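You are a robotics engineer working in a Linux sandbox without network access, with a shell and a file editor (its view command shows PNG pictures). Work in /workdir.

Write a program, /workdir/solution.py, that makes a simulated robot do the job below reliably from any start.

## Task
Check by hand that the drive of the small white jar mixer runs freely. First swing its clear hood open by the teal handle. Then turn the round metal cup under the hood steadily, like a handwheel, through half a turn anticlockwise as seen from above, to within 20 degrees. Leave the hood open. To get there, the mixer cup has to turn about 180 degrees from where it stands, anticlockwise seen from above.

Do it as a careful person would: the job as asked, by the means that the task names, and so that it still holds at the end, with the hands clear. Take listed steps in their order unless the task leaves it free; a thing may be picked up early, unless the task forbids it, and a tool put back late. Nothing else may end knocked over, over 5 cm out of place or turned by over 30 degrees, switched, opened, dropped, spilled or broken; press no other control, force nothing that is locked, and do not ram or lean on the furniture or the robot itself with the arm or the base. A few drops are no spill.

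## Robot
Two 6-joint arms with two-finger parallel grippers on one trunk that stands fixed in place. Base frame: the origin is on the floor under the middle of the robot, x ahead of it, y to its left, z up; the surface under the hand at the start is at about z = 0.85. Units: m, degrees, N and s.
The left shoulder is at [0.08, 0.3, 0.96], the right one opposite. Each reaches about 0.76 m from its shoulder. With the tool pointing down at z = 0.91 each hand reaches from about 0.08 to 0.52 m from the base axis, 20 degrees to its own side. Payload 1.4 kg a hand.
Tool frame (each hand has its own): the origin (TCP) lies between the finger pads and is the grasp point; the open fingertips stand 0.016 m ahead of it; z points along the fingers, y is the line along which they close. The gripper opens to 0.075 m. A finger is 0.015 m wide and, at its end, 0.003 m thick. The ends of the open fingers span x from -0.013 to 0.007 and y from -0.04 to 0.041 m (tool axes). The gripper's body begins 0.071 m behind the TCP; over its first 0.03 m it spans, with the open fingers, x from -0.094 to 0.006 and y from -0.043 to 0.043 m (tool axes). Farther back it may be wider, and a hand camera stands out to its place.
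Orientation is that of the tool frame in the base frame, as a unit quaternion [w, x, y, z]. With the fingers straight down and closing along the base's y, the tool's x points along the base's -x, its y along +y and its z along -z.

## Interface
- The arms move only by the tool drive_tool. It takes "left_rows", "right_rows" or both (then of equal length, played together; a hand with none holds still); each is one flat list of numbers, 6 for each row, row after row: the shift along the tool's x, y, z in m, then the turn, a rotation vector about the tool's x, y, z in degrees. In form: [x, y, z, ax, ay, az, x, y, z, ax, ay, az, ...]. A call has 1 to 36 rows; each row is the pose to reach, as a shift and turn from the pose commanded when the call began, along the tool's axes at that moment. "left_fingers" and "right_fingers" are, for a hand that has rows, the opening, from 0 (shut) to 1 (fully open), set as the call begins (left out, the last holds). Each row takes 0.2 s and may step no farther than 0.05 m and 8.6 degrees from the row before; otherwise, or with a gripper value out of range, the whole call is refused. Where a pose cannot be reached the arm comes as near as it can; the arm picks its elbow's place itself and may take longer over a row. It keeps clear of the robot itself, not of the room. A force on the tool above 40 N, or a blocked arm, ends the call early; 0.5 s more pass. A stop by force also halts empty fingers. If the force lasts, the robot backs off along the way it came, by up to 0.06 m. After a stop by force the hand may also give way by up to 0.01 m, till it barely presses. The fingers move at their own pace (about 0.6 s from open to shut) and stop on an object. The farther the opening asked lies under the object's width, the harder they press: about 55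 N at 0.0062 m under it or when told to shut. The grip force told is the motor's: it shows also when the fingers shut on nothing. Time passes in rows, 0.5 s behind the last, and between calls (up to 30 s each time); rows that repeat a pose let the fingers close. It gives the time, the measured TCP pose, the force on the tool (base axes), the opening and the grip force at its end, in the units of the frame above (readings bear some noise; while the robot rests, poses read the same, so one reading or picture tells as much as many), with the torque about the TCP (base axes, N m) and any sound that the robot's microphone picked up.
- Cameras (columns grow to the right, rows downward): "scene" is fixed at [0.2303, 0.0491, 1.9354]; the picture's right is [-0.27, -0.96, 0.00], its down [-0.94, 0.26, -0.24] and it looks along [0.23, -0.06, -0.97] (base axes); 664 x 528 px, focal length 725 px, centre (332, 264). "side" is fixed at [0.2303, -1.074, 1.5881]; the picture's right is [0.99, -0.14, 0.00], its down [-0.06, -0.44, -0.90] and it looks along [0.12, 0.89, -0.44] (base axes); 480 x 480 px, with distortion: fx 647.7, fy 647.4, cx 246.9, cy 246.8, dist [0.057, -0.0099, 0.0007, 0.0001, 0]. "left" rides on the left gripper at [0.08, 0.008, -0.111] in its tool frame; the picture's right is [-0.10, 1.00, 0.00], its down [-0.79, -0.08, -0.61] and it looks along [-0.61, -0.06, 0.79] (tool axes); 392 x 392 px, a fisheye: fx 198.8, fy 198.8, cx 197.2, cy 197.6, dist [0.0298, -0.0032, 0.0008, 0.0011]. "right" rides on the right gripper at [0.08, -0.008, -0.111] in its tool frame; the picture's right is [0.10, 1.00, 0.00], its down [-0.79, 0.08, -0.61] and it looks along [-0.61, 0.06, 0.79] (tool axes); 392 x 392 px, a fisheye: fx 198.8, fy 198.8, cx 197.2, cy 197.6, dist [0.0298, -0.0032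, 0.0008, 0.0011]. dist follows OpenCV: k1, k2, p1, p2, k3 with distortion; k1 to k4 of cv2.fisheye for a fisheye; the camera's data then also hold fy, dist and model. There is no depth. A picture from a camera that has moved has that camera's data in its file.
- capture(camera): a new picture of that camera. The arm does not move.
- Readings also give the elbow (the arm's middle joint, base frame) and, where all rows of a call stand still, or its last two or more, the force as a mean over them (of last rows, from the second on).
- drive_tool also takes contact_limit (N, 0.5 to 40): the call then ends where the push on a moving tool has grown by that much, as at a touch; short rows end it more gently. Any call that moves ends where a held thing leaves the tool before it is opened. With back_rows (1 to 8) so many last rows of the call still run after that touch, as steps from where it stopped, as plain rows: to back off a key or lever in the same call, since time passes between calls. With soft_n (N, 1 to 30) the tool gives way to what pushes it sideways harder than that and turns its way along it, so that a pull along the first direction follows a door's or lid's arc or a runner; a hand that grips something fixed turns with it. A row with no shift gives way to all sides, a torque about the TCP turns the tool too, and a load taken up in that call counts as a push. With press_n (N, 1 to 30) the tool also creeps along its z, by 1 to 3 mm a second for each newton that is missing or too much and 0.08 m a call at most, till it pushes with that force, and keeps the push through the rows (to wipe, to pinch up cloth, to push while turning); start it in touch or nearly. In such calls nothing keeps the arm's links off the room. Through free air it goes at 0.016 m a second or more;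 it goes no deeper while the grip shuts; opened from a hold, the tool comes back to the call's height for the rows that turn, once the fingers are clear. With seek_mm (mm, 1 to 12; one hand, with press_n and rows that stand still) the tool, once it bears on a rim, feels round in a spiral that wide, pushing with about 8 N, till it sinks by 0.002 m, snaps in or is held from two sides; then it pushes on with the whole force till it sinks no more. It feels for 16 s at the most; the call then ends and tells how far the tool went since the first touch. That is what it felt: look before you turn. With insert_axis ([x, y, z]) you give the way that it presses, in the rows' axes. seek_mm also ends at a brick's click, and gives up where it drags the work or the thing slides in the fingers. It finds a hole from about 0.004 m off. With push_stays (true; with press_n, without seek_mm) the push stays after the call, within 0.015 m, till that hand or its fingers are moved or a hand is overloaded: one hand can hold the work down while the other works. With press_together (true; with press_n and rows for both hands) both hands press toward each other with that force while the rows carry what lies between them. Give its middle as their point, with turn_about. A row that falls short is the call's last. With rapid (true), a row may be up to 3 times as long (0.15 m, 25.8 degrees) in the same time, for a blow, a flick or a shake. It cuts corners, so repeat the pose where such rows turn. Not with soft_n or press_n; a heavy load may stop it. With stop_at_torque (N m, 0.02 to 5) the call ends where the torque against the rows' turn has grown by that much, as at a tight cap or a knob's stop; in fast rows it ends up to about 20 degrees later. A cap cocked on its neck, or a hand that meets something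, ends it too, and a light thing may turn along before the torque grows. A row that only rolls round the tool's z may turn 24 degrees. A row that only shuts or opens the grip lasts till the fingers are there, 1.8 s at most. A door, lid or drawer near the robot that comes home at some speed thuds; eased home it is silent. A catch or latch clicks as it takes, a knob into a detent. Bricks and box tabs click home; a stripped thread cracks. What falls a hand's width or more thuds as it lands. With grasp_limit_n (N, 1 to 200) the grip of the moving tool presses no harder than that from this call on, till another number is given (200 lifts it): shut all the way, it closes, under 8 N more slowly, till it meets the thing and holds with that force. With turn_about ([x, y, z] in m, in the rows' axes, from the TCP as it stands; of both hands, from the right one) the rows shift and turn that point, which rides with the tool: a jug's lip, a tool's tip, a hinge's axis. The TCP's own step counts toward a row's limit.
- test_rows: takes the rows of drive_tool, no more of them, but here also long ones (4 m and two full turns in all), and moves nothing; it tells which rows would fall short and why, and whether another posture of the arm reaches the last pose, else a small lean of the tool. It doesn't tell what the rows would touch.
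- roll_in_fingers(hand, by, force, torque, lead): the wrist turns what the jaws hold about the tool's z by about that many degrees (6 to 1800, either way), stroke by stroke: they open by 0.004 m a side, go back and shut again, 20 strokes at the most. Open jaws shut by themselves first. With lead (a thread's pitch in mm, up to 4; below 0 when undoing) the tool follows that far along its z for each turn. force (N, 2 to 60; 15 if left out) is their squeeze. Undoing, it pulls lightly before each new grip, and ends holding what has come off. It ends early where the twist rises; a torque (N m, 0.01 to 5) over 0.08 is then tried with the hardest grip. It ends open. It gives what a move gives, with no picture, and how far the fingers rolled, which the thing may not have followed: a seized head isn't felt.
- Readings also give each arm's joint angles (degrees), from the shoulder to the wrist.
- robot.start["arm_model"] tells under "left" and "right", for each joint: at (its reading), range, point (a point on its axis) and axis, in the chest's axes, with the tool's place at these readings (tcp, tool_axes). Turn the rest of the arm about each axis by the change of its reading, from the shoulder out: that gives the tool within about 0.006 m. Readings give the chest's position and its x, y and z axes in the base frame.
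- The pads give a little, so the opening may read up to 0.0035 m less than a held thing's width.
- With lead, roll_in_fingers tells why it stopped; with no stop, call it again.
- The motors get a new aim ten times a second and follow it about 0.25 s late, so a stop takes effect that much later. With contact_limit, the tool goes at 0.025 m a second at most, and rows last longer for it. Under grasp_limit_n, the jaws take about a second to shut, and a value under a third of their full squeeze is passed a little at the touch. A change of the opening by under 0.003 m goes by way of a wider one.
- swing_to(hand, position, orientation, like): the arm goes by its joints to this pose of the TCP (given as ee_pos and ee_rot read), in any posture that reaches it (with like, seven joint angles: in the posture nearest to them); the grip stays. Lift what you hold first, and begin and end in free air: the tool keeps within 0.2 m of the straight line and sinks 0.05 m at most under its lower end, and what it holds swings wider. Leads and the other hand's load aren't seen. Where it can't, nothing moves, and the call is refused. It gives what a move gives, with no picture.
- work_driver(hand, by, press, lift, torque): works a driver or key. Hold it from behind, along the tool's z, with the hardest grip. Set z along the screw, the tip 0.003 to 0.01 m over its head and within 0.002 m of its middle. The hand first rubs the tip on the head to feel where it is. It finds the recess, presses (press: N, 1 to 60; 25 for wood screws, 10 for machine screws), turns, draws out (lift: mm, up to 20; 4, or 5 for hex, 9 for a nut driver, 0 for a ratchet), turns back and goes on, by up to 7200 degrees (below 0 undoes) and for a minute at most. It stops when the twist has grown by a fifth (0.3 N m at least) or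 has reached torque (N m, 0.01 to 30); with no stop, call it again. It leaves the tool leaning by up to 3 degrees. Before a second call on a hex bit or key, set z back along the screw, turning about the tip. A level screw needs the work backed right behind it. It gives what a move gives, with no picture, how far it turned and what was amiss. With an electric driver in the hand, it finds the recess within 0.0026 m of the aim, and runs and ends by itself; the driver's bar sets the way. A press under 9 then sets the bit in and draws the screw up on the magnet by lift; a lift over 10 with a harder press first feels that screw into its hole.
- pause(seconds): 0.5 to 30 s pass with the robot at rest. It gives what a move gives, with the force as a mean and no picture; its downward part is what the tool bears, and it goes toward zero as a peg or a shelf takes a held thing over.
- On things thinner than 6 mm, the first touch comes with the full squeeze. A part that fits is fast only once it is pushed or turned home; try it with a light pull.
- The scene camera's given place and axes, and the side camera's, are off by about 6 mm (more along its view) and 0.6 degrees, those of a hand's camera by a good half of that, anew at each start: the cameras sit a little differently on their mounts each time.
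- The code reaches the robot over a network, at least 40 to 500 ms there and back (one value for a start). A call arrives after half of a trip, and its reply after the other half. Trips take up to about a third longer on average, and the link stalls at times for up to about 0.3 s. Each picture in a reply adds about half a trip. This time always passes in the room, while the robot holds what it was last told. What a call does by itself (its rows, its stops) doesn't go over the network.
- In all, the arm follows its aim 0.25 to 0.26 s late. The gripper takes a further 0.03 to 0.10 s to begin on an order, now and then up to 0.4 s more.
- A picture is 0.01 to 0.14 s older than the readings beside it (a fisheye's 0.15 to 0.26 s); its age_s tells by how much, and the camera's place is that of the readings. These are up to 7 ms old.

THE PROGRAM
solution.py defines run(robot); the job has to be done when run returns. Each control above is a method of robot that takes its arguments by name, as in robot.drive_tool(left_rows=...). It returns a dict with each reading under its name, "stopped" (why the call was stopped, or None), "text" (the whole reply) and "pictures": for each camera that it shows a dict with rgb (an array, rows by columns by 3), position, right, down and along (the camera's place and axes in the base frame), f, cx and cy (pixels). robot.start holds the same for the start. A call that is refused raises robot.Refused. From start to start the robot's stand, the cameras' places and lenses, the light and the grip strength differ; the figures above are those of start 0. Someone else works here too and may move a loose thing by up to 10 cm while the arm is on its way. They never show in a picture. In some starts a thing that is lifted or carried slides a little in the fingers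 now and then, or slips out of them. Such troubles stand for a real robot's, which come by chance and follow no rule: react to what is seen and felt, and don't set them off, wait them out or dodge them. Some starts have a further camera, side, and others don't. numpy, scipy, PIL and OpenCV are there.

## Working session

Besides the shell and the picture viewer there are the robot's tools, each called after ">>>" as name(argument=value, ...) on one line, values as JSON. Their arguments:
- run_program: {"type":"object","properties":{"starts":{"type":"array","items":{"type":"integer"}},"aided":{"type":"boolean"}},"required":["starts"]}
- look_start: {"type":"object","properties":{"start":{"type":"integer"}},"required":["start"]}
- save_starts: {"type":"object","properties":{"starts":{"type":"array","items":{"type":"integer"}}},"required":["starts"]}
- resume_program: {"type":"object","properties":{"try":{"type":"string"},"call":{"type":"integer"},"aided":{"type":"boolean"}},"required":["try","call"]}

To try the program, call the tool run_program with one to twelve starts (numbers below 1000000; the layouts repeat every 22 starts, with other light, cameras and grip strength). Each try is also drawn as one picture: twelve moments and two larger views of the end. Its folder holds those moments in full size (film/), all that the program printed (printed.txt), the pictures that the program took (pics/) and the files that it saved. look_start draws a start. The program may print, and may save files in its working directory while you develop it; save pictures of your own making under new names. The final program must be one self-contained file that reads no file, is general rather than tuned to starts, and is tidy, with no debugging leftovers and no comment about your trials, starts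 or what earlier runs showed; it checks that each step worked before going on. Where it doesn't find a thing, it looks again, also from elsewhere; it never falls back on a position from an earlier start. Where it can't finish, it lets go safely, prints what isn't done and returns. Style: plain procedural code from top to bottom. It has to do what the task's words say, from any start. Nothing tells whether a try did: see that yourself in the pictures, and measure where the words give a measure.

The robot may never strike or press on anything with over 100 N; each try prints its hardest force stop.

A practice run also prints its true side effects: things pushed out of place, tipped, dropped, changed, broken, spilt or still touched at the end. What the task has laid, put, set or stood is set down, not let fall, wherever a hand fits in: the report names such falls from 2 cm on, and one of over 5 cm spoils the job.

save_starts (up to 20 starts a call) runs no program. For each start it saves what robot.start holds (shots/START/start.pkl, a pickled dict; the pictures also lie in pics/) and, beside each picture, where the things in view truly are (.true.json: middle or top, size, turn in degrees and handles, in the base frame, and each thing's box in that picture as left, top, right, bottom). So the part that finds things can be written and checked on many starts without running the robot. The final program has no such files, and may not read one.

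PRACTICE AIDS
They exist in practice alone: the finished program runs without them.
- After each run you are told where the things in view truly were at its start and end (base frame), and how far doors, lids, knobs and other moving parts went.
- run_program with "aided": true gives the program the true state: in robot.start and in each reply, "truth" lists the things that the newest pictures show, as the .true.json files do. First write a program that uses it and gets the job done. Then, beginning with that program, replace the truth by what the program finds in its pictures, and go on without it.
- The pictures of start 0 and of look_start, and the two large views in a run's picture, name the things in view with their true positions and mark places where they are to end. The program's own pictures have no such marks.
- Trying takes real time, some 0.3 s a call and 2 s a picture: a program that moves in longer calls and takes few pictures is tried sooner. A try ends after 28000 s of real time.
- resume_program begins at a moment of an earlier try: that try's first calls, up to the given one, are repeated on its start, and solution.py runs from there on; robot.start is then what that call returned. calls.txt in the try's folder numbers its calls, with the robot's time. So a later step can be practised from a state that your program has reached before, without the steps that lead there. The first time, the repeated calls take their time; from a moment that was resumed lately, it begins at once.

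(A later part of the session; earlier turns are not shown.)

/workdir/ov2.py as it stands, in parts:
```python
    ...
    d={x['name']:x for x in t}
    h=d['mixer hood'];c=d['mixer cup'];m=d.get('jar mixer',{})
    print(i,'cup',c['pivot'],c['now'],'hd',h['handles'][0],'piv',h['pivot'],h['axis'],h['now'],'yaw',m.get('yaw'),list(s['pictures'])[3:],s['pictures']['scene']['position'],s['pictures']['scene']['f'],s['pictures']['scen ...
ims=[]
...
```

View /workdir/v/z0.png

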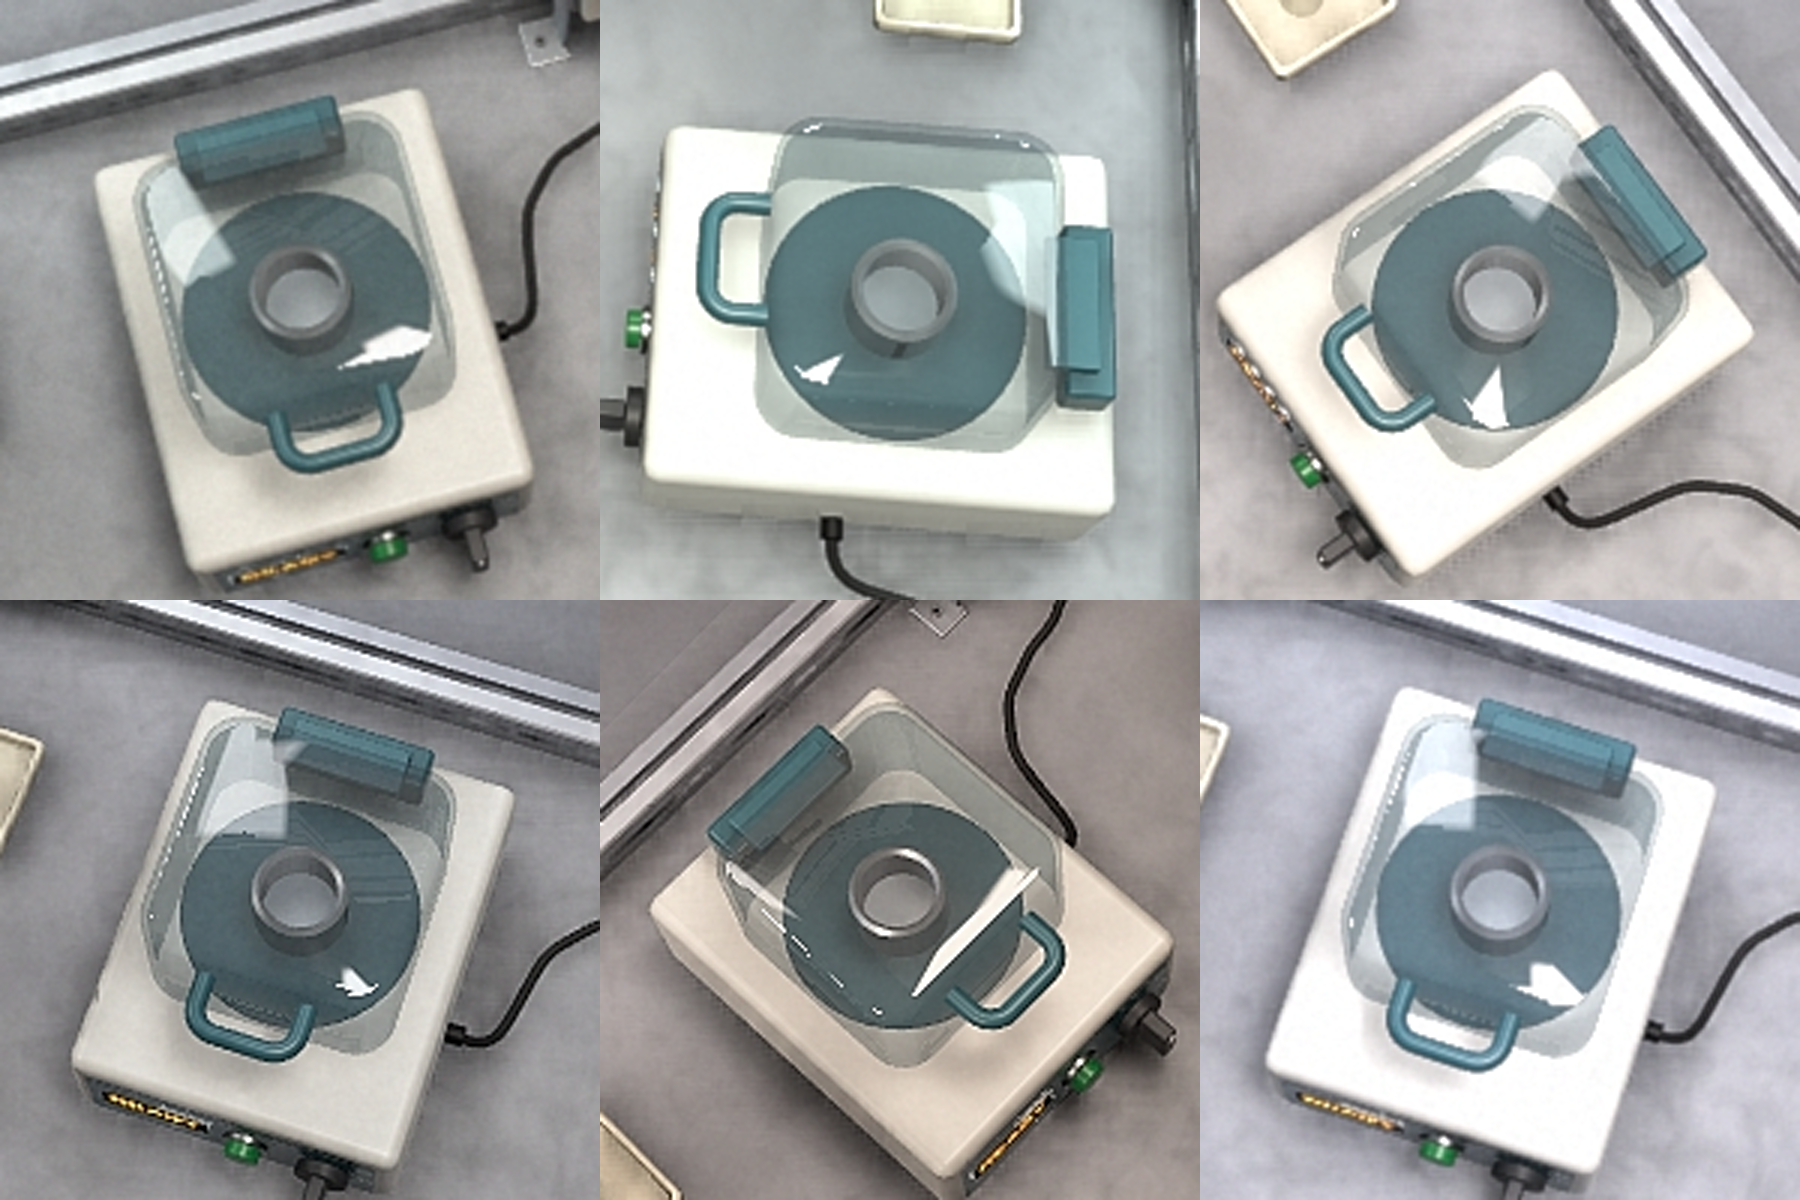

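View /workdir/v/s.png

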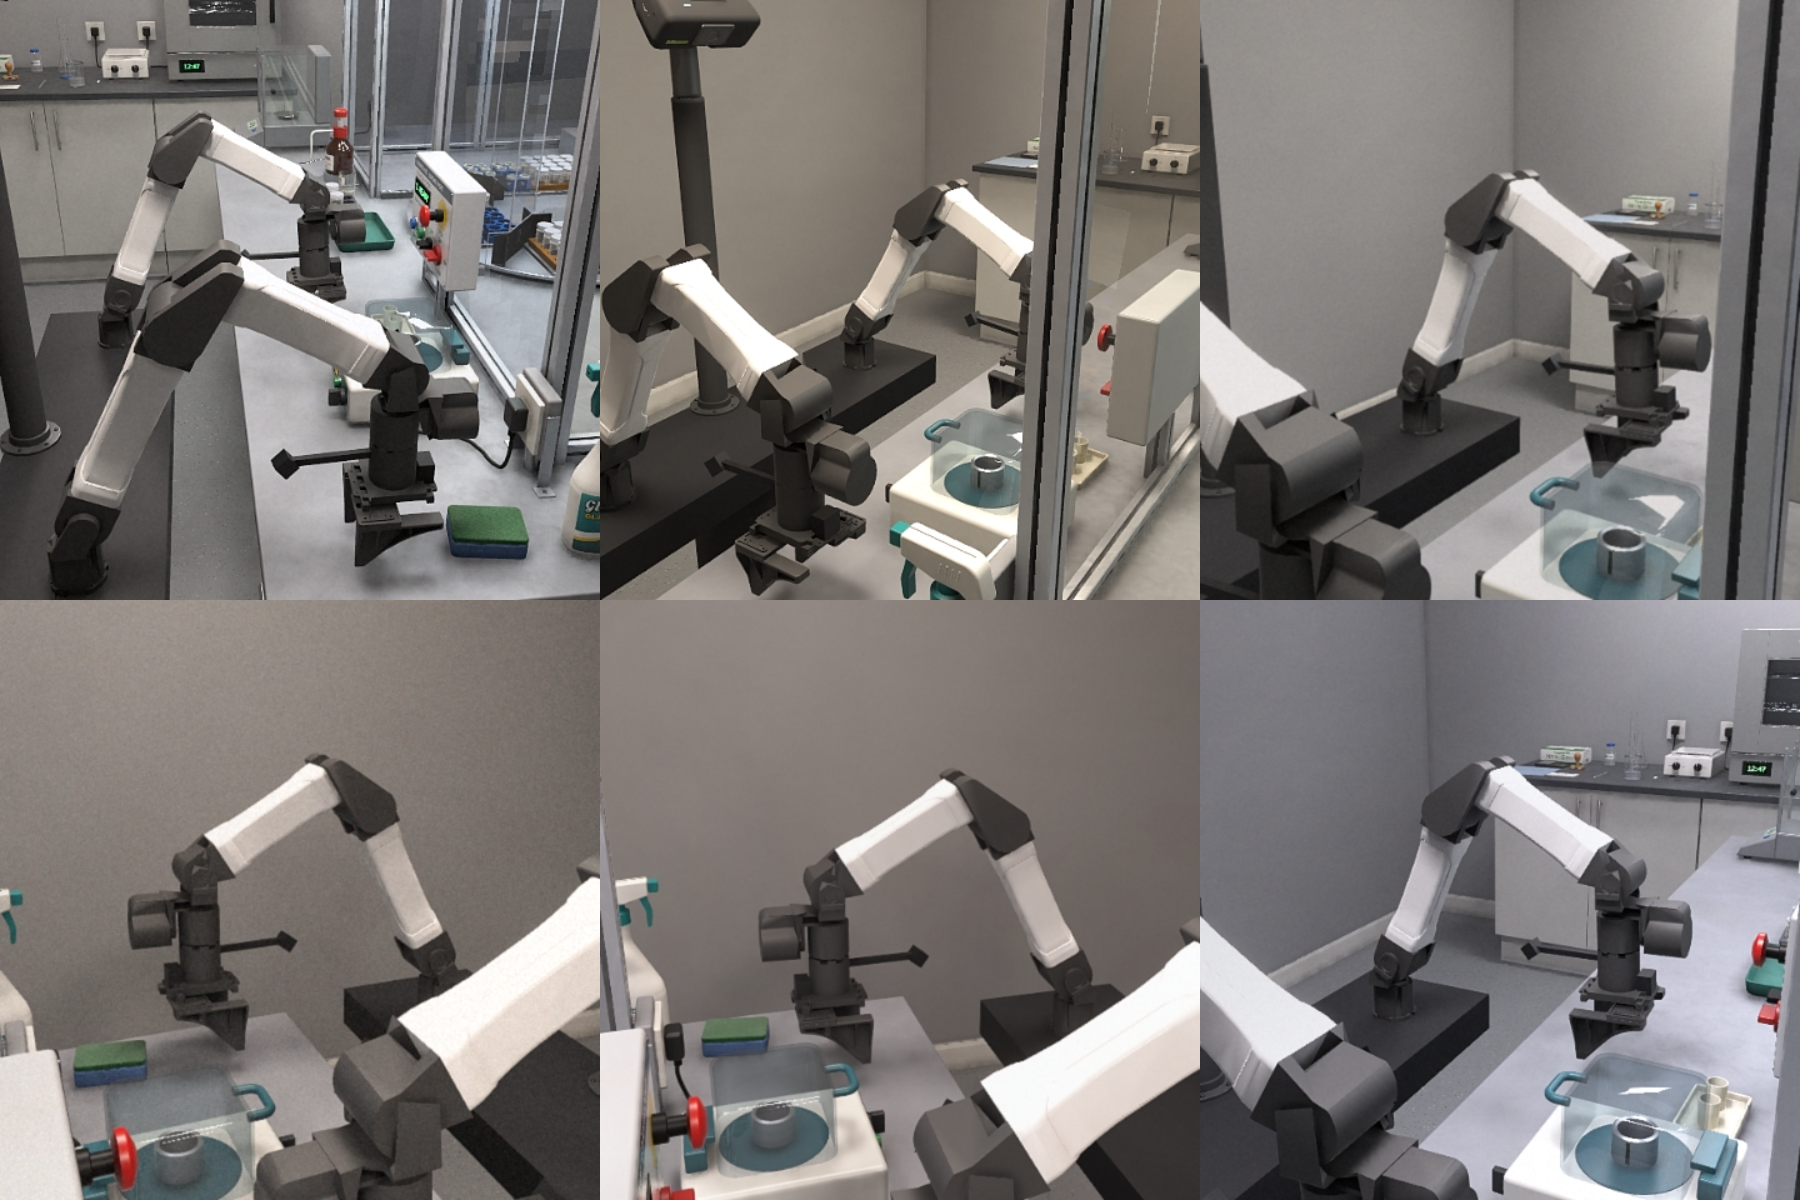

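```bash
cd /workdir; cat > cam.py <<'E'
import numpy as np,cv2,pickle,json
np.set_printoptions(precision=4,suppress=True,linewidth=200)
def project(p,P):
    R=np.array([p['right'],p['down'],p['along']],float)
    q=(np.asarray(P,float)-np.asarray(p['position']))@R.T
    m=p.get('model');fy=p.get('fy',p['f'])
    if m=='fisheye':
        r=np.hypot(q[...,0],q[...,1])+1e-12;th=np.arctan2(r,q[...,2]);k=p['dist']
        d=th*(1+k[0]*th**2+k[1]*th**4+k[2]*th**6+k[3]*th**8)
        x,y=q[...,0]/r*d,q[...,1]/r*d
    else:
        x,y=q[...,0]/q[...,2],q[...,1]/q[...,2]
        if m=='radial':
            k1,k2,p1,p2,k3=p['dist'];r2=x*x+y*y;g=1+k1*r2+k2*r2**2+k3*r2**3
            x,y=x*g+2*p1*x*y+p2*(r2+2*x*x),y*g+p1*(r2+2*y*y)+2*p2*x*y
    return np.stack([p['f']*x+p['cx'],fy*y+p['cy']],-1)
def start(i): return pickle.load(open(f'shots/{i}/start.pkl','rb'))
def truth(i):
    d={}
    for c in ('side','left','right','scene'):
        try: d.update({x['name']:x for x in json.load(open(f'shots/{i}/pics/000_{c}.true.json'))['things']})
        except FileNotFoundError: pass
    return d
def tile(ims,n):
    ims=list(ims)
    while len(ims)%n: ims.append(ims[0]*0)
    return np.vstack([np.hstack(ims[i:i+n]) for i in range(0,len(ims),n)])
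E
cat > t1.py <<'E'
from cam import *
ims=[]
for i in range(40):
    s=start(i);p=s['pictures']['side'];c=np.array(truth(i)['mixer cup']['centre'])
    u=project(p,c).astype(int)
    im=cv2.copyMakeBorder(p['rgb'][...,::-1],200,200,200,200,0)
    im=cv2.resize(im[u[1]+110:u[1]+260,u[0]+110:u[0]+290],None,fx=2,fy=2,interpolation=cv2.INTER_CUBIC)
    cv2.putText(im,str(i),(5,20),0,0.7,(0,0,255),2)
    ims.append(im)
cv2.imwrite('v/s.png',tile(ims[:20],5))
E
python3 t1.py
```

```text
(no output)
```

View /workdir/v/s.png

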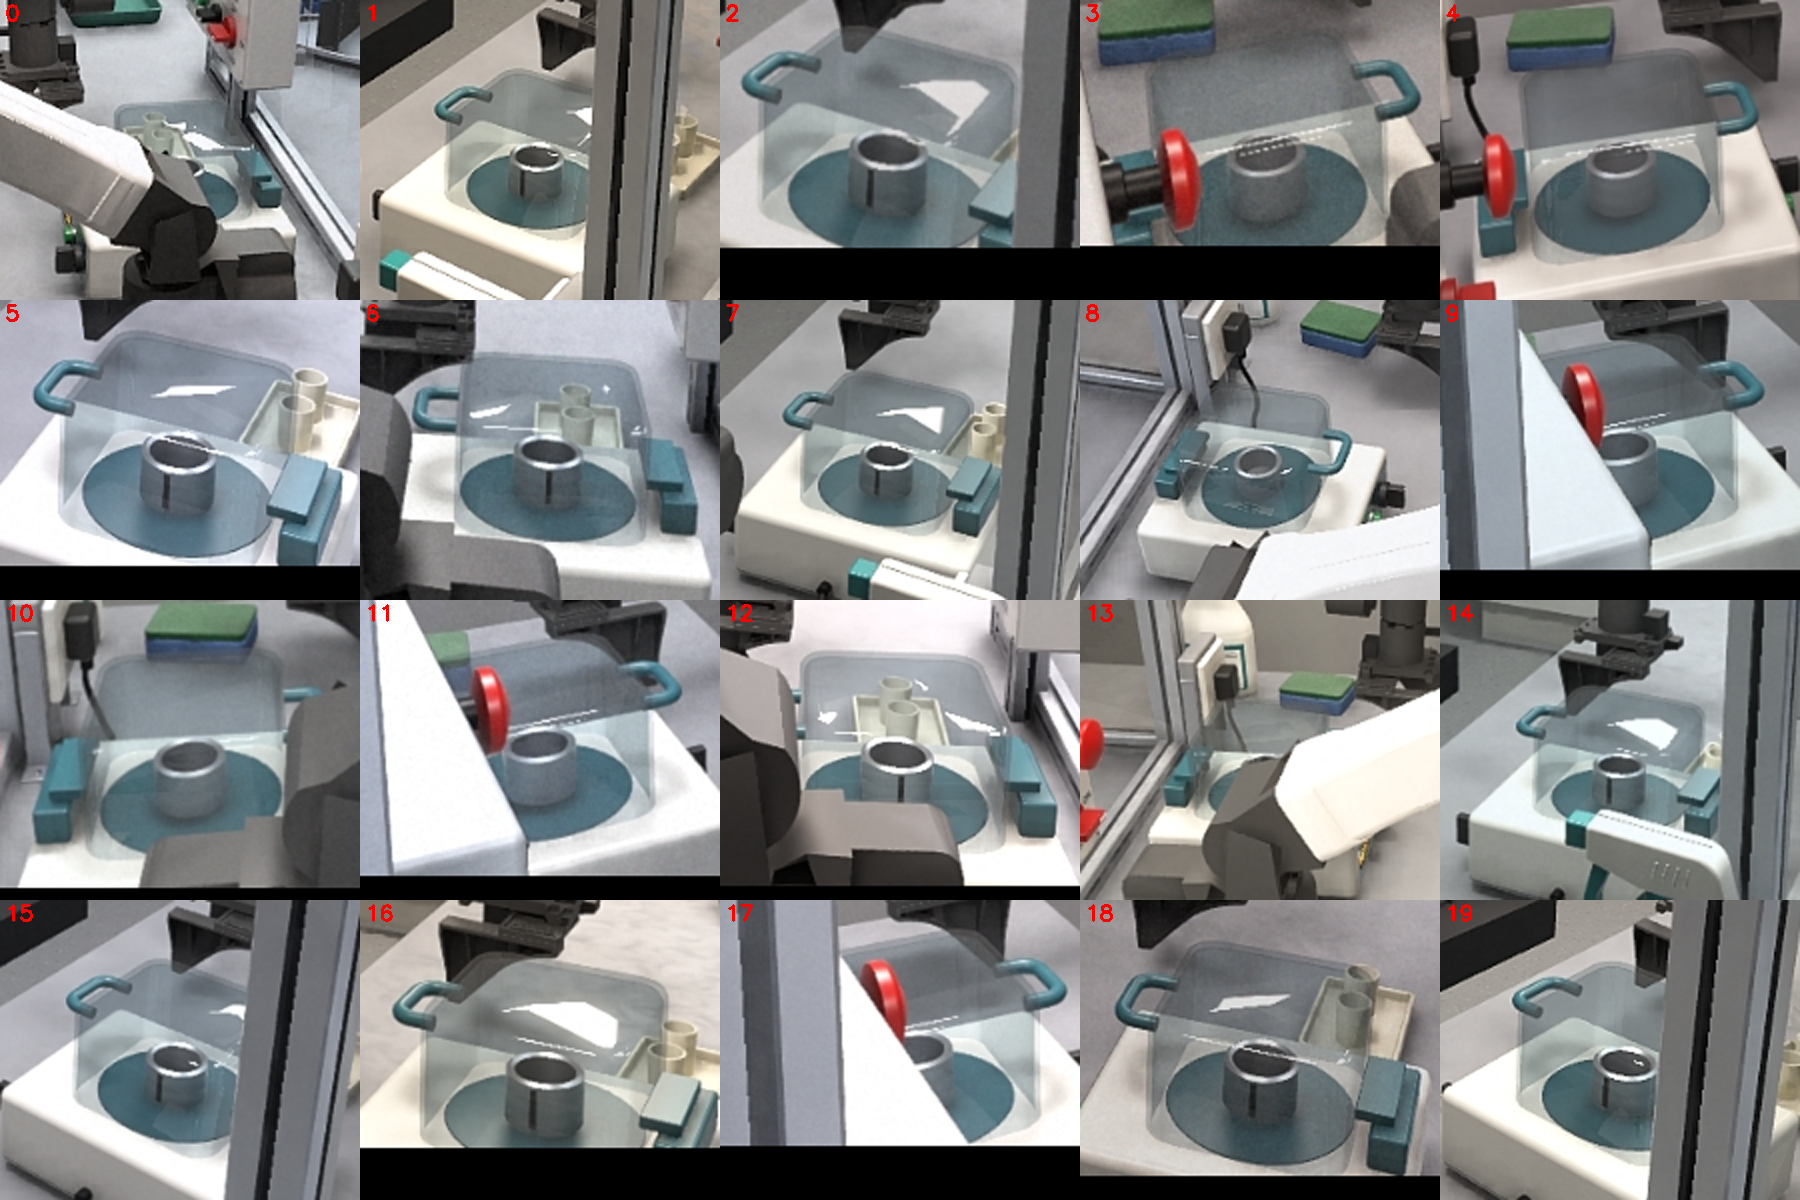

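```bash
cd /workdir; cat > t2.py <<'E'
from cam import *
from scipy.spatial.transform import Rotation as Ro
def pose(s,h):
    q=s[h+'_ee_rot'];return np.array(s[h+'_ee_pos']),Ro.from_quat([q[1],q[2],q[3],q[0]]).as_matrix()
ims=[]
for i,h,c in [(0,'right','side'),(3,'right','side'),(4,'right','side'),(2,'left','side'),(5,'left','side'),(1,'left','scene')]:
    s=start(i);p=s['pictures'][c];t,R=pose(s,h)
    u=project(p,t+R@[-0.03,0,-0.1]).astype(int)
    K=3
    im=cv2.copyMakeBorder(p['rgb'][...,::-1],200,200,200,200,0)
    im=cv2.resize(im[u[1]+90:u[1]+310,u[0]+90:u[0]+310],None,fx=K,fy=K,interpolation=cv2.INTER_CUBIC)
    im=(255*(im/255.)**0.6).astype(np.uint8)
    def U(P): return tuple(((project(p,t+R@np.array(P))-(u-110)+.5)*K-.5).astype(int))
    for x in np.arange(-0.16,0.121,0.04): cv2.line(im,U([x,0,0.02]),U([x,0,-0.24]),(0,255,0) if abs(x)>1e-6 else (0,0,255),1)
    for z in np.arange(-0.24,0.021,0.04): cv2.line(im,U([-.16,0,z]),U([.12,0,z]),(0,255,0) if abs(z)>1e-6 else (0,0,255),1)
    ims.append(im)
cv2.imwrite('v/s.png',tile(ims,3))
E
python3 t2.py
```

```text
(no output)
```

View /workdir/v/s.png

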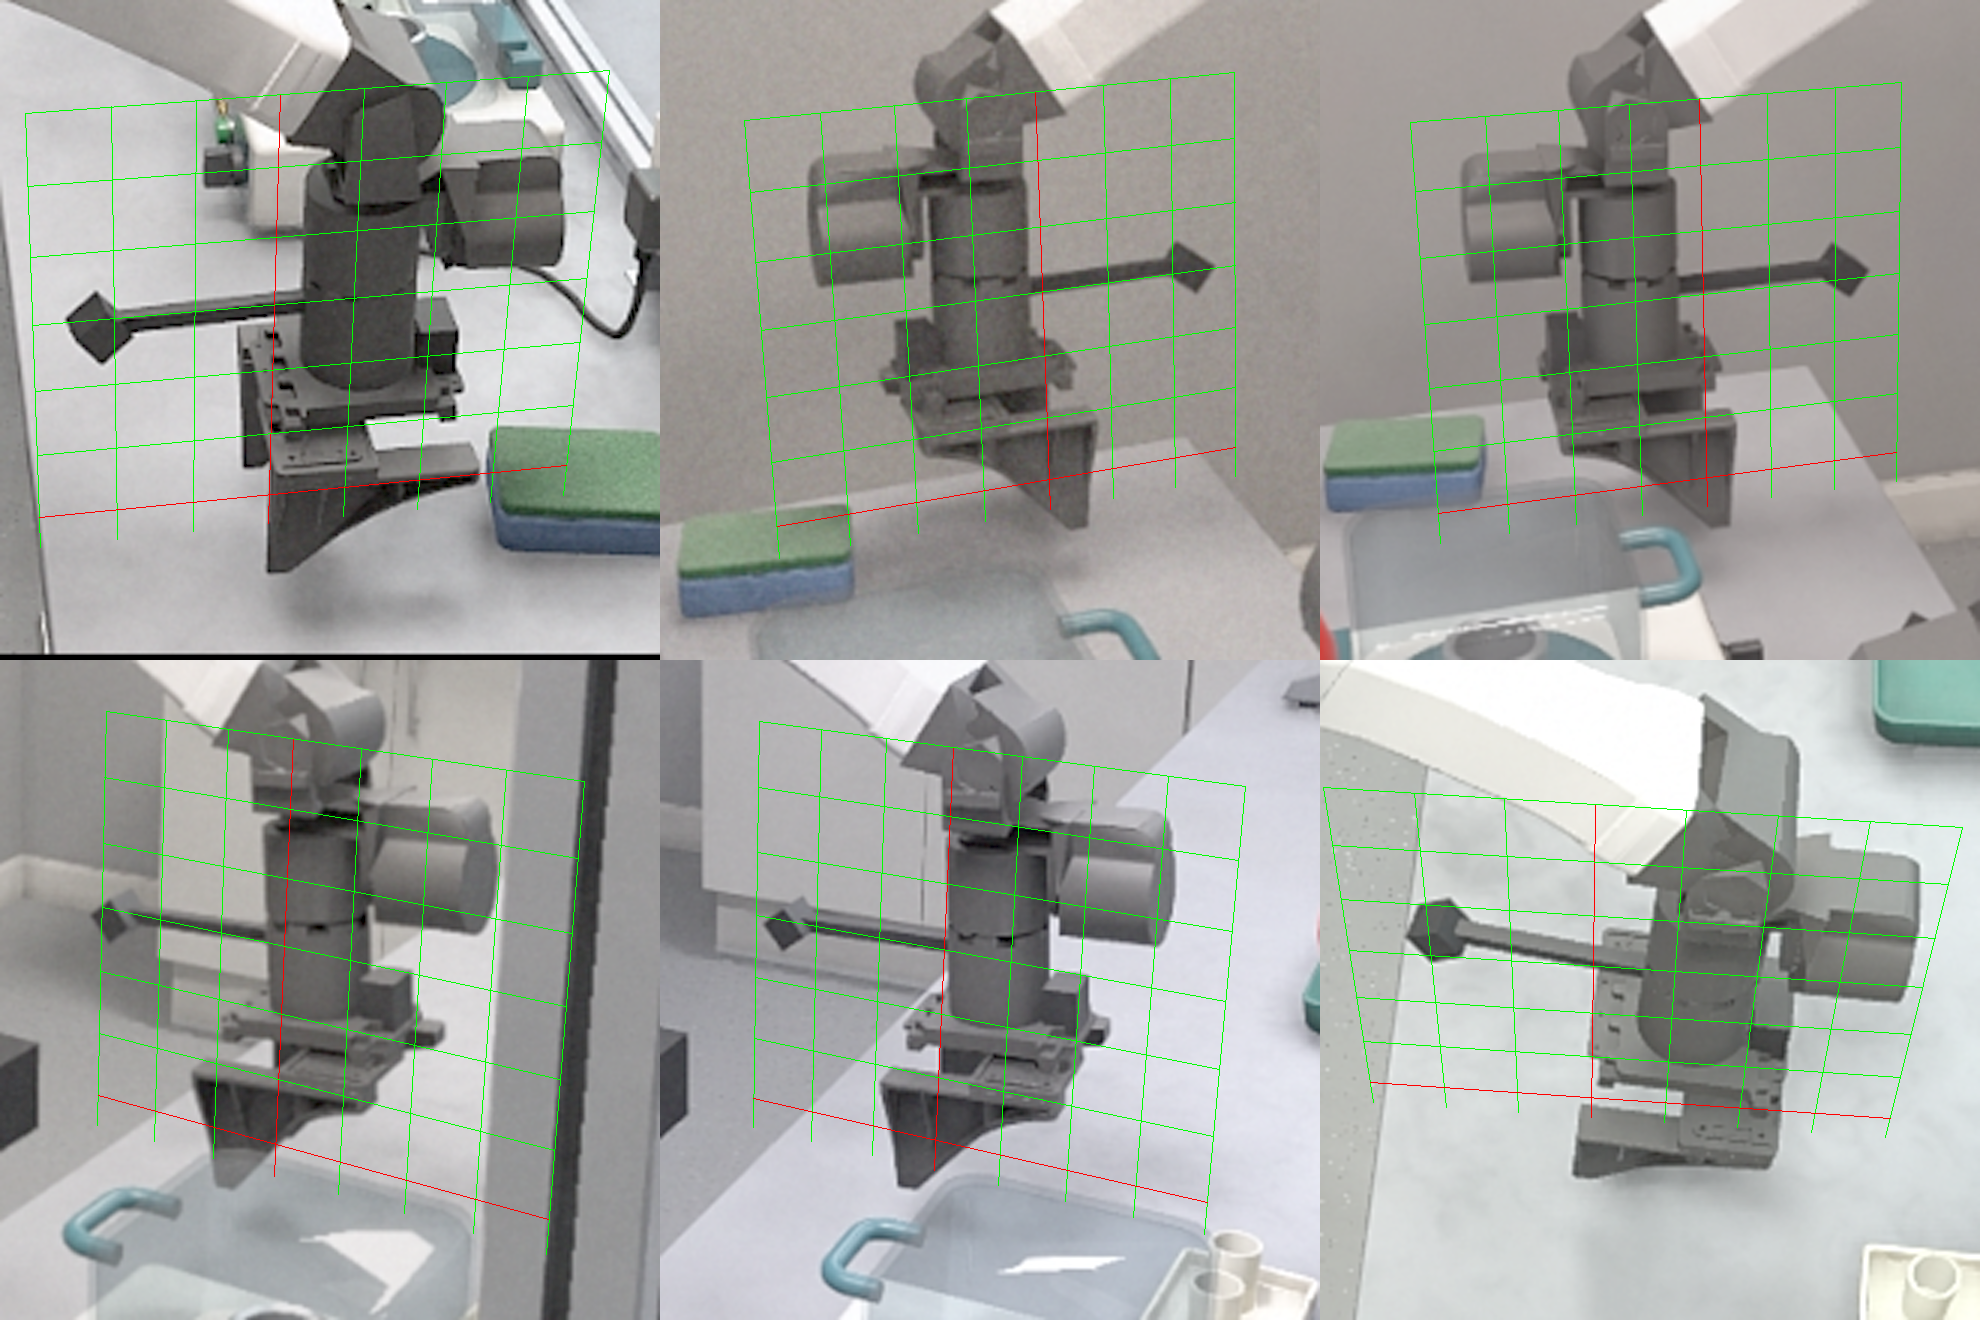

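```bash
cd /workdir; cat > kin.py <<'E'
from cam import *
from scipy.spatial.transform import Rotation as Ro
from scipy.optimize import least_squares
S0=start(0);AM=S0['arm_model'];CH=np.array([0,0,.96])
def rot(v): return cv2.Rodrigues(np.asarray(v,float))[0]
def Rz(d): return rot([0,0,np.radians(d)])
def Ry(d): return rot([0,np.radians(d),0])
def Rx(d): return rot([np.radians(d),0,0])
IDX=[0,1,3,4,5,6]
def frames(h,q):
    m=AM[h];R=np.eye(3);t=np.zeros(3);out=[]
    for j,a in zip(IDX,q):
        ax=np.array(m['axis'][j]);ax/=np.linalg.norm(ax);p=np.array(m['point'][j])
        r=rot(ax*np.radians(a-m['at'][j]));t=t+R@(p-r@p);R=R@r;out.append((R,t+CH))
    return out
def fk(h,q):
    m=AM[h];R,t=frames(h,q)[-1]
    return R@m['tcp']+t,R@np.array(m['tool_axes']).T
def ik(h,p,R,q0=None):
    m=AM[h];lo,hi=np.array([m['range'][j] for j in IDX]).T
    if q0 is None: q0=np.array([30,40,90,0,90,0.])
    def f(q):
        a,B=fk(h,q);return np.r_[(a-p)*1000,cv2.Rodrigues(R.T@B)[0].ravel()*200]
    r=least_squares(f,np.clip(q0,lo+.01,hi-.01),bounds=(lo,hi),max_nfev=60)
    return r.x,np.linalg.norm(r.fun),min((r.x-lo).min(),(hi-r.x).min())
DOWN=np.diag([-1.,1,-1])
def tool(az,pitch,roll=0):
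    "pitch = degrees below horizontal"
    return Rz(az)@Ry(pitch-90)@DOWN@Rz(roll)
def boxpts(x,y,z,d=0.006):
    g=[np.linspace(a,b,max(2,int(abs(b-a)/d)+2)) for a,b in (x,y,z)]
    P=np.stack(np.meshgrid(*g,indexing='ij'),-1);m=np.ones(P.shape[:3],bool);m[1:-1,1:-1,1:-1]=0
    return P[m]
def cyl(c,ax,r,L):
    ax=np.array(ax,float);u=np.cross(ax,[0,1,0]) if abs(ax[1])<.9 else np.cross(ax,[1,0,0]);u/=np.linalg.norm(u);v=np.cross(ax,u)
    return np.array([np.array(c)+ax*l+r*(u*np.cos(a)+v*np.sin(a)) for l in np.linspace(0,L,int(L/.008)+2) for a in np.linspace(0,6.28,24)])
def grip(op):
    P=[]
    for s in (1,-1):
        for z in np.arange(0.016,-0.056,-0.004):
            xl=np.interp(-z,[-.016,0,.02,.032,.04,.06],[-.008,-.018,-.038,-.06,-.09,-.09])
            th=np.interp(-z,[-.016,0,.02,.04],[.003,.008,.016,.028])
            P.append(boxpts((xl,.007),(s*op/2,s*(op/2+th)),(z,z-.001)))
    P.append(boxpts((-.094,.006),(-.045,.045),(-.055,-.088)))
    P.append(boxpts((-.094,-.07),(-.02,.02),(-.088,-.112)))
    P.append(cyl([-.044,0,-.085],[0,0,-1],.03,.11))
    P.append(boxpts((-.02,.08),(-.01,.01),(-.115,-.125)))
    P.append(boxpts((.073,.105),(-.02,.02),(-.103,-.135)))
    return np.vstack(P)
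def armpts(h,q):
    m=AM[h];F=frames(h,q);pt=np.array(m['point']);T0=np.array(m['tool_axes']).T;t0=np.array(m['tcp'])
    mot=np.vstack([cyl([-.075,0,-.165],[-1,0,0],.032,.065),cyl([-.044,-.035,-.235],[0,1,0],.033,.07)])@T0.T+t0
    d=pt[4]-pt[3];fore=cyl(pt[3],d/np.linalg.norm(d),.035,np.linalg.norm(d))
    return np.vstack([mot@F[3][0].T+F[3][1],fore@F[2][0].T+F[2][1]])
def sdbox(P,c,hs,r=0):
    q=np.abs(P-c)-(np.array(hs)-r);return np.linalg.norm(np.maximum(q,0),axis=1)+np.minimum(q.max(1),0)-r
def hood_d(P,y,ang):
    piv=np.array([.632,y,.955]);Q=(P-piv)@Ry(ang)+piv
    q=np.abs(Q[:,:2]-[.55,y])-(0.064-.018);d2=np.linalg.norm(np.maximum(q,0),axis=1)+np.minimum(q.max(1),0)-.018
    dz=np.maximum(np.maximum(.922-Q[:,2],Q[:,2]-.995),0)
    wall=np.hypot(np.abs(d2),dz);top=np.hypot(np.maximum(d2,0),Q[:,2]-.995)
    return np.minimum(wall,top)-.002
def env(P,y,ang):
    return dict(hood=hood_d(P,y,ang).min(),body=sdbox(P,[.545,y,.885],[.105,.085,.037]).min(),table=P[:,2].min()-.85,
      panel=sdbox(P,[.68,.36,1.06],[.06,.14,.1]).min(),knob=sdbox(P,[.43,y-.03,.888],[.015,.04,.015]).min())
E
cat > t3.py <<'E'
from kin import *
G=np.vstack([grip(.075),grip(.044)])
for h,y in (('left',.005),('left',.055)):
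  for pitch in (25,35,45,55):
    print(h,y,'pitch',pitch);q=None
    for az in range(-90,70,15):
        R=tool(az,pitch);p=np.array([.55,y,.943])
        q,e,mg=ik(h,p,R,q);P=np.vstack([G@R.T+p,armpts(h,q)])
        print('  ',az,q.round(0),'err %.0f'%e,{k:round(v*1000) for k,v in env(P,y,80).items()})
E
python3 t3.py
```

```text
left 0.005 pitch 25
   -90 [ 18.  50.  57.  39.  31. -52.] err 0 {'hood': -2, 'body': 8, 'table': 41, 'panel': 67, 'knob': 67}
   -75 [ 20.  39.  80.  10.  42. -31.] err 0 {'hood': -2, 'body': 8, 'table': 41, 'panel': 87, 'knob': 61}
   -60 [ 23.  33.  93.  -5.  57. -18.] err 0 {'hood': 0, 'body': 8, 'table': 41, 'panel': 119, 'knob': 58}
   -45 [ 27.  29.  99. -12.  74.  -8.] err 0 {'hood': 3, 'body': -6, 'table': 41, 'panel': 145, 'knob': 59}
   -30 [ 31.  28. 101. -14.  91.   1.] err 0 {'hood': 4, 'body': -6, 'table': 41, 'panel': 156, 'knob': 38}
   -15 [ 36.  30.  98. -11. 109.   9.] err 0 {'hood': 12, 'body': 5, 'table': 41, 'panel': 161, 'knob': 5}
   0 [ 40.  33.  91.  -3. 125.  19.] err 0 {'hood': 29, 'body': 8, 'table': 41, 'panel': 164, 'knob': -2}
   15 [ 42.  40.  78.  13. 140.  33.] err 0 {'hood': 12, 'body': 5, 'table': 41, 'panel': 174, 'knob': -7}
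   30 [ 44.  53.  51.  45. 151.  56.] err 0 {'hood': 4, 'body': -6, 'table': 41, 'panel': 187, 'knob': -9}
   45 [ 44.  72.  14.  80. 155.  77.] err 22 {'hood': 3, 'body': -6, 'table': 41, 'panel': 195, 'knob': 9}
   60 [ 43.  72.  15.  88. 155.  93.] err 59 {'hood': 0, 'body': 8, 'table': 41, 'panel': 204, 'knob': 40}
left 0.005 pitch 35
   -90 [ 21.  57.  39.  58.  40. -57.] err 0 {'hood': -2, 'body': 6, 'table': 66, 'panel': 71, 'knob': 68}
   -75 [ 22.  43.  67.  30.  49. -37.] err 0 {'hood': -2, 'body': 6, 'table': 66, 'panel': 105, 'knob': 65}
   -60 [ 25.  36.  80.  15.  62. -22.] err 0 {'hood': 0, 'body': 6, 'table': 66, 'panel': 129, 'knob': 64}
   -45 [ 28.  32.  86.   8.  76. -10.] err 0 {'hood': 4, 'body': 3, 'table': 66, 'panel': 147, 'knob': 66}
   -30 [31. 31. 88.  6. 91.  1.] err 0 {'hood': 5, 'body': 3, 'table': 66, 'panel': 156, 'knob': 47}
   -15 [ 35.  33.  86.   8. 106.  12.] err 0 {'hood': 3, 'body': 6, 'table': 66, 'panel': 160, 'knob': 18}
   0 [ 38.  37.  78.  17. 120.  24.] err 0 {'hood': 13, 'body': 6, 'table': 66, 'panel': 158, 'knob': 16}
   15 [ 40.  44.  64.  33. 132.  40.] err 0 {'hood': 3, 'body': 6, 'table': 66, 'panel': 162, 'knob': 13}
   30 [ 42.  61.  31.  64. 141.  60.] err 0 {'hood': 5, 'body': 3, 'table': 66, 'panel': 172, 'knob': 13}
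   45 [ 42.  70.  14.  81. 145.  77.] err 26 {'hood': 4, 'body': 3, 'table': 66, 'panel': 186, 'knob': 22}
   60 [ 42.  69.  16.  88. 145.  93.] err 58 {'hood': 0, 'body': 6, 'table': 66, 'panel': 202, 'knob': 49}
left 0.005 pitch 45
   -90 [ 23.  67.  14.  76.  49. -58.] err 5 {'hood': -2, 'body': 5, 'table': 77, 'panel': 67, 'knob': 69}
   -75 [ 24.  73.   2.  76.  57. -42.] err 12 {'hood': -2, 'body': 5, 'table': 77, 'panel': 105, 'knob': 69}
   -60 [ 26.  72.   2.  73.  66. -27.] err 27 {'hood': -2, 'body': 5, 'table': 77, 'panel': 140, 'knob': 69}
   -45 [ 29.  71.   2.  71.  78. -13.] err 36 {'hood': 1, 'body': 5, 'table': 77, 'panel': 149, 'knob': 72}
   -30 [31. 71.  2. 70. 91.  1.] err 39 {'hood': 7, 'body': 5, 'table': 77, 'panel': 156, 'knob': 60}
   -15 [ 34.  71.   2.  71. 104.  15.] err 35 {'hood': 3, 'body': 5, 'table': 77, 'panel': 160, 'knob': 41}
   0 [ 36.  72.   2.  73. 115.  29.] err 25 {'hood': 0, 'body': 5, 'table': 77, 'panel': 153, 'knob': 40}
   15 [ 38.  73.   2.  77. 125.  44.] err 10 {'hood': 3, 'body': 5, 'table': 77, 'panel': 152, 'knob': 39}
   30 [ 39.  68.  14.  77. 131.  60.] err 9 {'hood': 7, 'body': 5, 'table': 77, 'panel': 158, 'knob': 39}
   45 [ 40.  68.  14.  83. 135.  76.] err 32 {'hood': 1, 'body': 5, 'table': 77, 'panel': 170, 'knob': 43}
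   60 [ 39.  68.  16.  88. 135.  92.] err 56 {'hood': -2, 'body': 5, 'table': 77, 'panel': 186, 'knob': 63}
left 0.005 pitch 55
   -90 [ 26.  66.  14.  78.  59. -58.] err 19 {'hood': -2, 'body': 4, 'table': 76, 'panel': 72, 'knob': 68}
   -75 [ 27.  66.  14.  74.  65. -42.] err 5 {'hood': -2, 'body': 4, 'table': 76, 'panel': 107, 'knob': 70}
   -60 [ 28.  72.   2.  77.  72. -27.] err 4 {'hood': -2, 'body': 4, 'table': 76, 'panel': 148, 'knob': 72}
   -45 [ 29.  71.   2.  75.  81. -13.] err 10 {'hood': -1, 'body': 4, 'table': 76, 'panel': 151, 'knob': 76}
   -30 [31. 71.  2. 74. 91.  1.] err 12 {'hood': 3, 'body': 4, 'table': 76, 'panel': 156, 'knob': 78}
   -15 [ 33.  71.   2.  75. 100.  15.] err 9 {'hood': 0, 'body': 4, 'table': 76, 'panel': 160, 'knob': 65}
   0 [ 34.  72.   2.  77. 109.  29.] err 2 {'hood': -1, 'body': 4, 'table': 76, 'panel': 151, 'knob': 65}
   15 [ 36.  66.  14.  74. 116.  44.] err 7 {'hood': 0, 'body': 4, 'table': 76, 'panel': 144, 'knob': 64}
   30 [ 36.  67.  14.  79. 122.  60.] err 21 {'hood': 3, 'body': 4, 'table': 76, 'panel': 145, 'knob': 64}
   45 [ 37.  67.  14.  84. 125.  76.] err 37 {'hood': -1, 'body': 4, 'table': 76, 'panel': 155, 'knob': 67}
   60 [ 37.  66.  15.  88. 125.  92.] err 55 {'hood': -2, 'body': 4, 'table': 76, 'panel': 170, 'knob': 72}
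left 0.055 pitch 25
   -90 [ 13.  49.  58.  47.  28. -61.] err 0 {'hood': -2, 'body': 8, 'table': 41, 'panel': 16, 'knob': 67}
   -75 [ 14.  36.  84.  14.  38. -37.] err 0 {'hood': -2, 'body': 8, 'table': 41, 'panel': 37, 'knob': 61}
   -60 [ 17.  29.  97.  -4.  52. -21.] err 0 {'hood': 0, 'body': 8, 'table': 41, 'panel': 78, 'knob': 58}
   -45 [ 21.  25. 105. -13.  68. -11.] err 0 {'hood': 3, 'body': -6, 'table': 41, 'panel': 102, 'knob': 59}
   -30 [ 25.  24. 108. -16.  86.  -2.] err 0 {'hood': 4, 'body': -6, 'table': 41, 'panel': 112, 'knob': 38}
   -15 [ 30.  24. 107. -15. 104.   7.] err 0 {'hood': 12, 'body': 5, 'table': 41, 'panel': 114, 'knob': 5}
   0 [ 34.  27. 101.  -9. 121.  16.] err 0 {'hood': 29, 'body': 8, 'table': 41, 'panel': 121, 'knob': -2}
   15 [ 38.  32.  91.   4. 136.  29.] err 0 {'hood': 12, 'body': 5, 'table': 41, 'panel': 132, 'knob': -7}
   30 [ 40.  42.  72.  29. 148.  49.] err 0 {'hood': 4, 'body': -6, 'table': 41, 'panel': 143, 'knob': -9}
   45 [ 40.  71.  14.  85. 155.  79.] err 0 {'hood': 3, 'body': -6, 'table': 41, 'panel': 152, 'knob': 9}
   60 [ 40.  68.  22.  88. 155.  93.] err 38 {'hood': 0, 'body': 8, 'table': 41, 'panel': 161, 'knob': 40}
left 0.055 pitch 35
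   -90 [ 15.  53.  45.  61.  38. -65.] err 0 {'hood': -2, 'body': 6, 'table': 66, 'panel': 39, 'knob': 68}
   -75 [ 17.  39.  72.  32.  46. -43.] err 0 {'hood': -2, 'body': 6, 'table': 66, 'panel': 52, 'knob': 65}
   -60 [ 19.  32.  85.  16.  57. -27.] err 0 {'hood': 0, 'body': 6, 'table': 66, 'panel': 79, 'knob': 64}
   -45 [ 22.  28.  93.   6.  71. -14.] err 0 {'hood': 4, 'body': 3, 'table': 66, 'panel': 103, 'knob': 66}
   -30 [26. 26. 96.  3. 86. -2.] err 0 {'hood': 5, 'body': 3, 'table': 66, 'panel': 112, 'knob': 47}
   -15 [ 29.  27.  95.   4. 102.   8.] err 0 {'hood': 3, 'body': 6, 'table': 66, 'panel': 112, 'knob': 18}
   0 [ 33.  30.  89.  11. 116.  20.] err 0 {'hood': 13, 'body': 6, 'table': 66, 'panel': 112, 'knob': 16}
   15 [ 36.  35.  79.  24. 129.  35.] err 0 {'hood': 3, 'body': 6, 'table': 66, 'panel': 119, 'knob': 13}
   30 [ 37.  45.  60.  46. 139.  54.] err 0 {'hood': 5, 'body': 3, 'table': 66, 'panel': 131, 'knob': 13}
   45 [ 38.  69.  14.  85. 144.  77.] err 5 {'hood': 4, 'body': 3, 'table': 66, 'panel': 147, 'knob': 22}
   60 [ 38.  66.  22.  88. 145.  92.] err 37 {'hood': 0, 'body': 6, 'table': 66, 'panel': 159, 'knob': 49}
left 0.055 pitch 45
   -90 [ 18.  62.  23.  78.  48. -65.] err 0 {'hood': -2, 'body': 5, 'table': 77, 'panel': 50, 'knob': 69}
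   -75 [ 19.  45.  57.  49.  54. -46.] err 0 {'hood': -2, 'body': 5, 'table': 77, 'panel': 76, 'knob': 69}
   -60 [ 21.  38.  70.  34.  63. -30.] err 0 {'hood': -2, 'body': 5, 'table': 77, 'panel': 93, 'knob': 69}
   -45 [ 23.  34.  78.  26.  75. -16.] err 0 {'hood': 1, 'body': 5, 'table': 77, 'panel': 104, 'knob': 72}
   -30 [26. 32. 81. 22. 87. -3.] err 0 {'hood': 7, 'body': 5, 'table': 77, 'panel': 112, 'knob': 60}
   -15 [ 29.  33.  80.  24. 100.  10.] err 0 {'hood': 3, 'body': 5, 'table': 77, 'panel': 112, 'knob': 41}
   0 [ 31.  35.  74.  30. 112.  23.] err 0 {'hood': 0, 'body': 5, 'table': 77, 'panel': 105, 'knob': 40}
   15 [ 33.  41.  64.  41. 122.  38.] err 0 {'hood': 3, 'body': 5, 'table': 77, 'panel': 107, 'knob': 39}
   30 [ 35.  52.  44.  61. 130.  56.] err 0 {'hood': 7, 'body': 5, 'table': 77, 'panel': 116, 'knob': 39}
   45 [ 35.  67.  14.  86. 134.  74.] err 12 {'hood': 1, 'body': 5, 'table': 77, 'panel': 131, 'knob': 43}
   60 [ 35.  64.  21.  88. 135.  90.] err 36 {'hood': -2, 'body': 5, 'table': 77, 'panel': 143, 'knob': 63}
left 0.055 pitch 55
   -90 [ 21.  66.  14.  84.  58. -64.] err 10 {'hood': -2, 'body': 4, 'table': 76, 'panel': 50, 'knob': 68}
   -75 [ 22.  71.   2.  85.  63. -48.] err 3 {'hood': -2, 'body': 4, 'table': 76, 'panel': 90, 'knob': 70}
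   -60 [ 23.  71.   2.  82.  70. -33.] err 15 {'hood': -2, 'body': 4, 'table': 76, 'panel': 106, 'knob': 72}
   -45 [ 24.  70.   2.  79.  78. -18.] err 22 {'hood': -1, 'body': 4, 'table': 76, 'panel': 105, 'knob': 76}
   -30 [26. 70.  2. 79. 88. -3.] err 26 {'hood': 3, 'body': 4, 'table': 76, 'panel': 112, 'knob': 78}
   -15 [28. 70.  2. 79. 98. 11.] err 24 {'hood': 0, 'body': 4, 'table': 76, 'panel': 112, 'knob': 65}
   0 [ 30.  71.   2.  80. 107.  26.] err 19 {'hood': -1, 'body': 4, 'table': 76, 'panel': 101, 'knob': 65}
   15 [ 31.  71.   2.  83. 114.  41.] err 9 {'hood': 0, 'body': 4, 'table': 76, 'panel': 96, 'knob': 64}
   30 [ 32.  66.  14.  82. 120.  57.] err 3 {'hood': 3, 'body': 4, 'table': 76, 'panel': 102, 'knob': 64}
   45 [ 33.  66.  14.  87. 124.  73.] err 19 {'hood': -1, 'body': 4, 'table': 76, 'panel': 115, 'knob': 67}
   60 [ 33.  63.  20.  88. 125.  88.] err 37 {'hood': -2, 'body': 4, 'table': 76, 'panel': 127, 'knob': 72}
```

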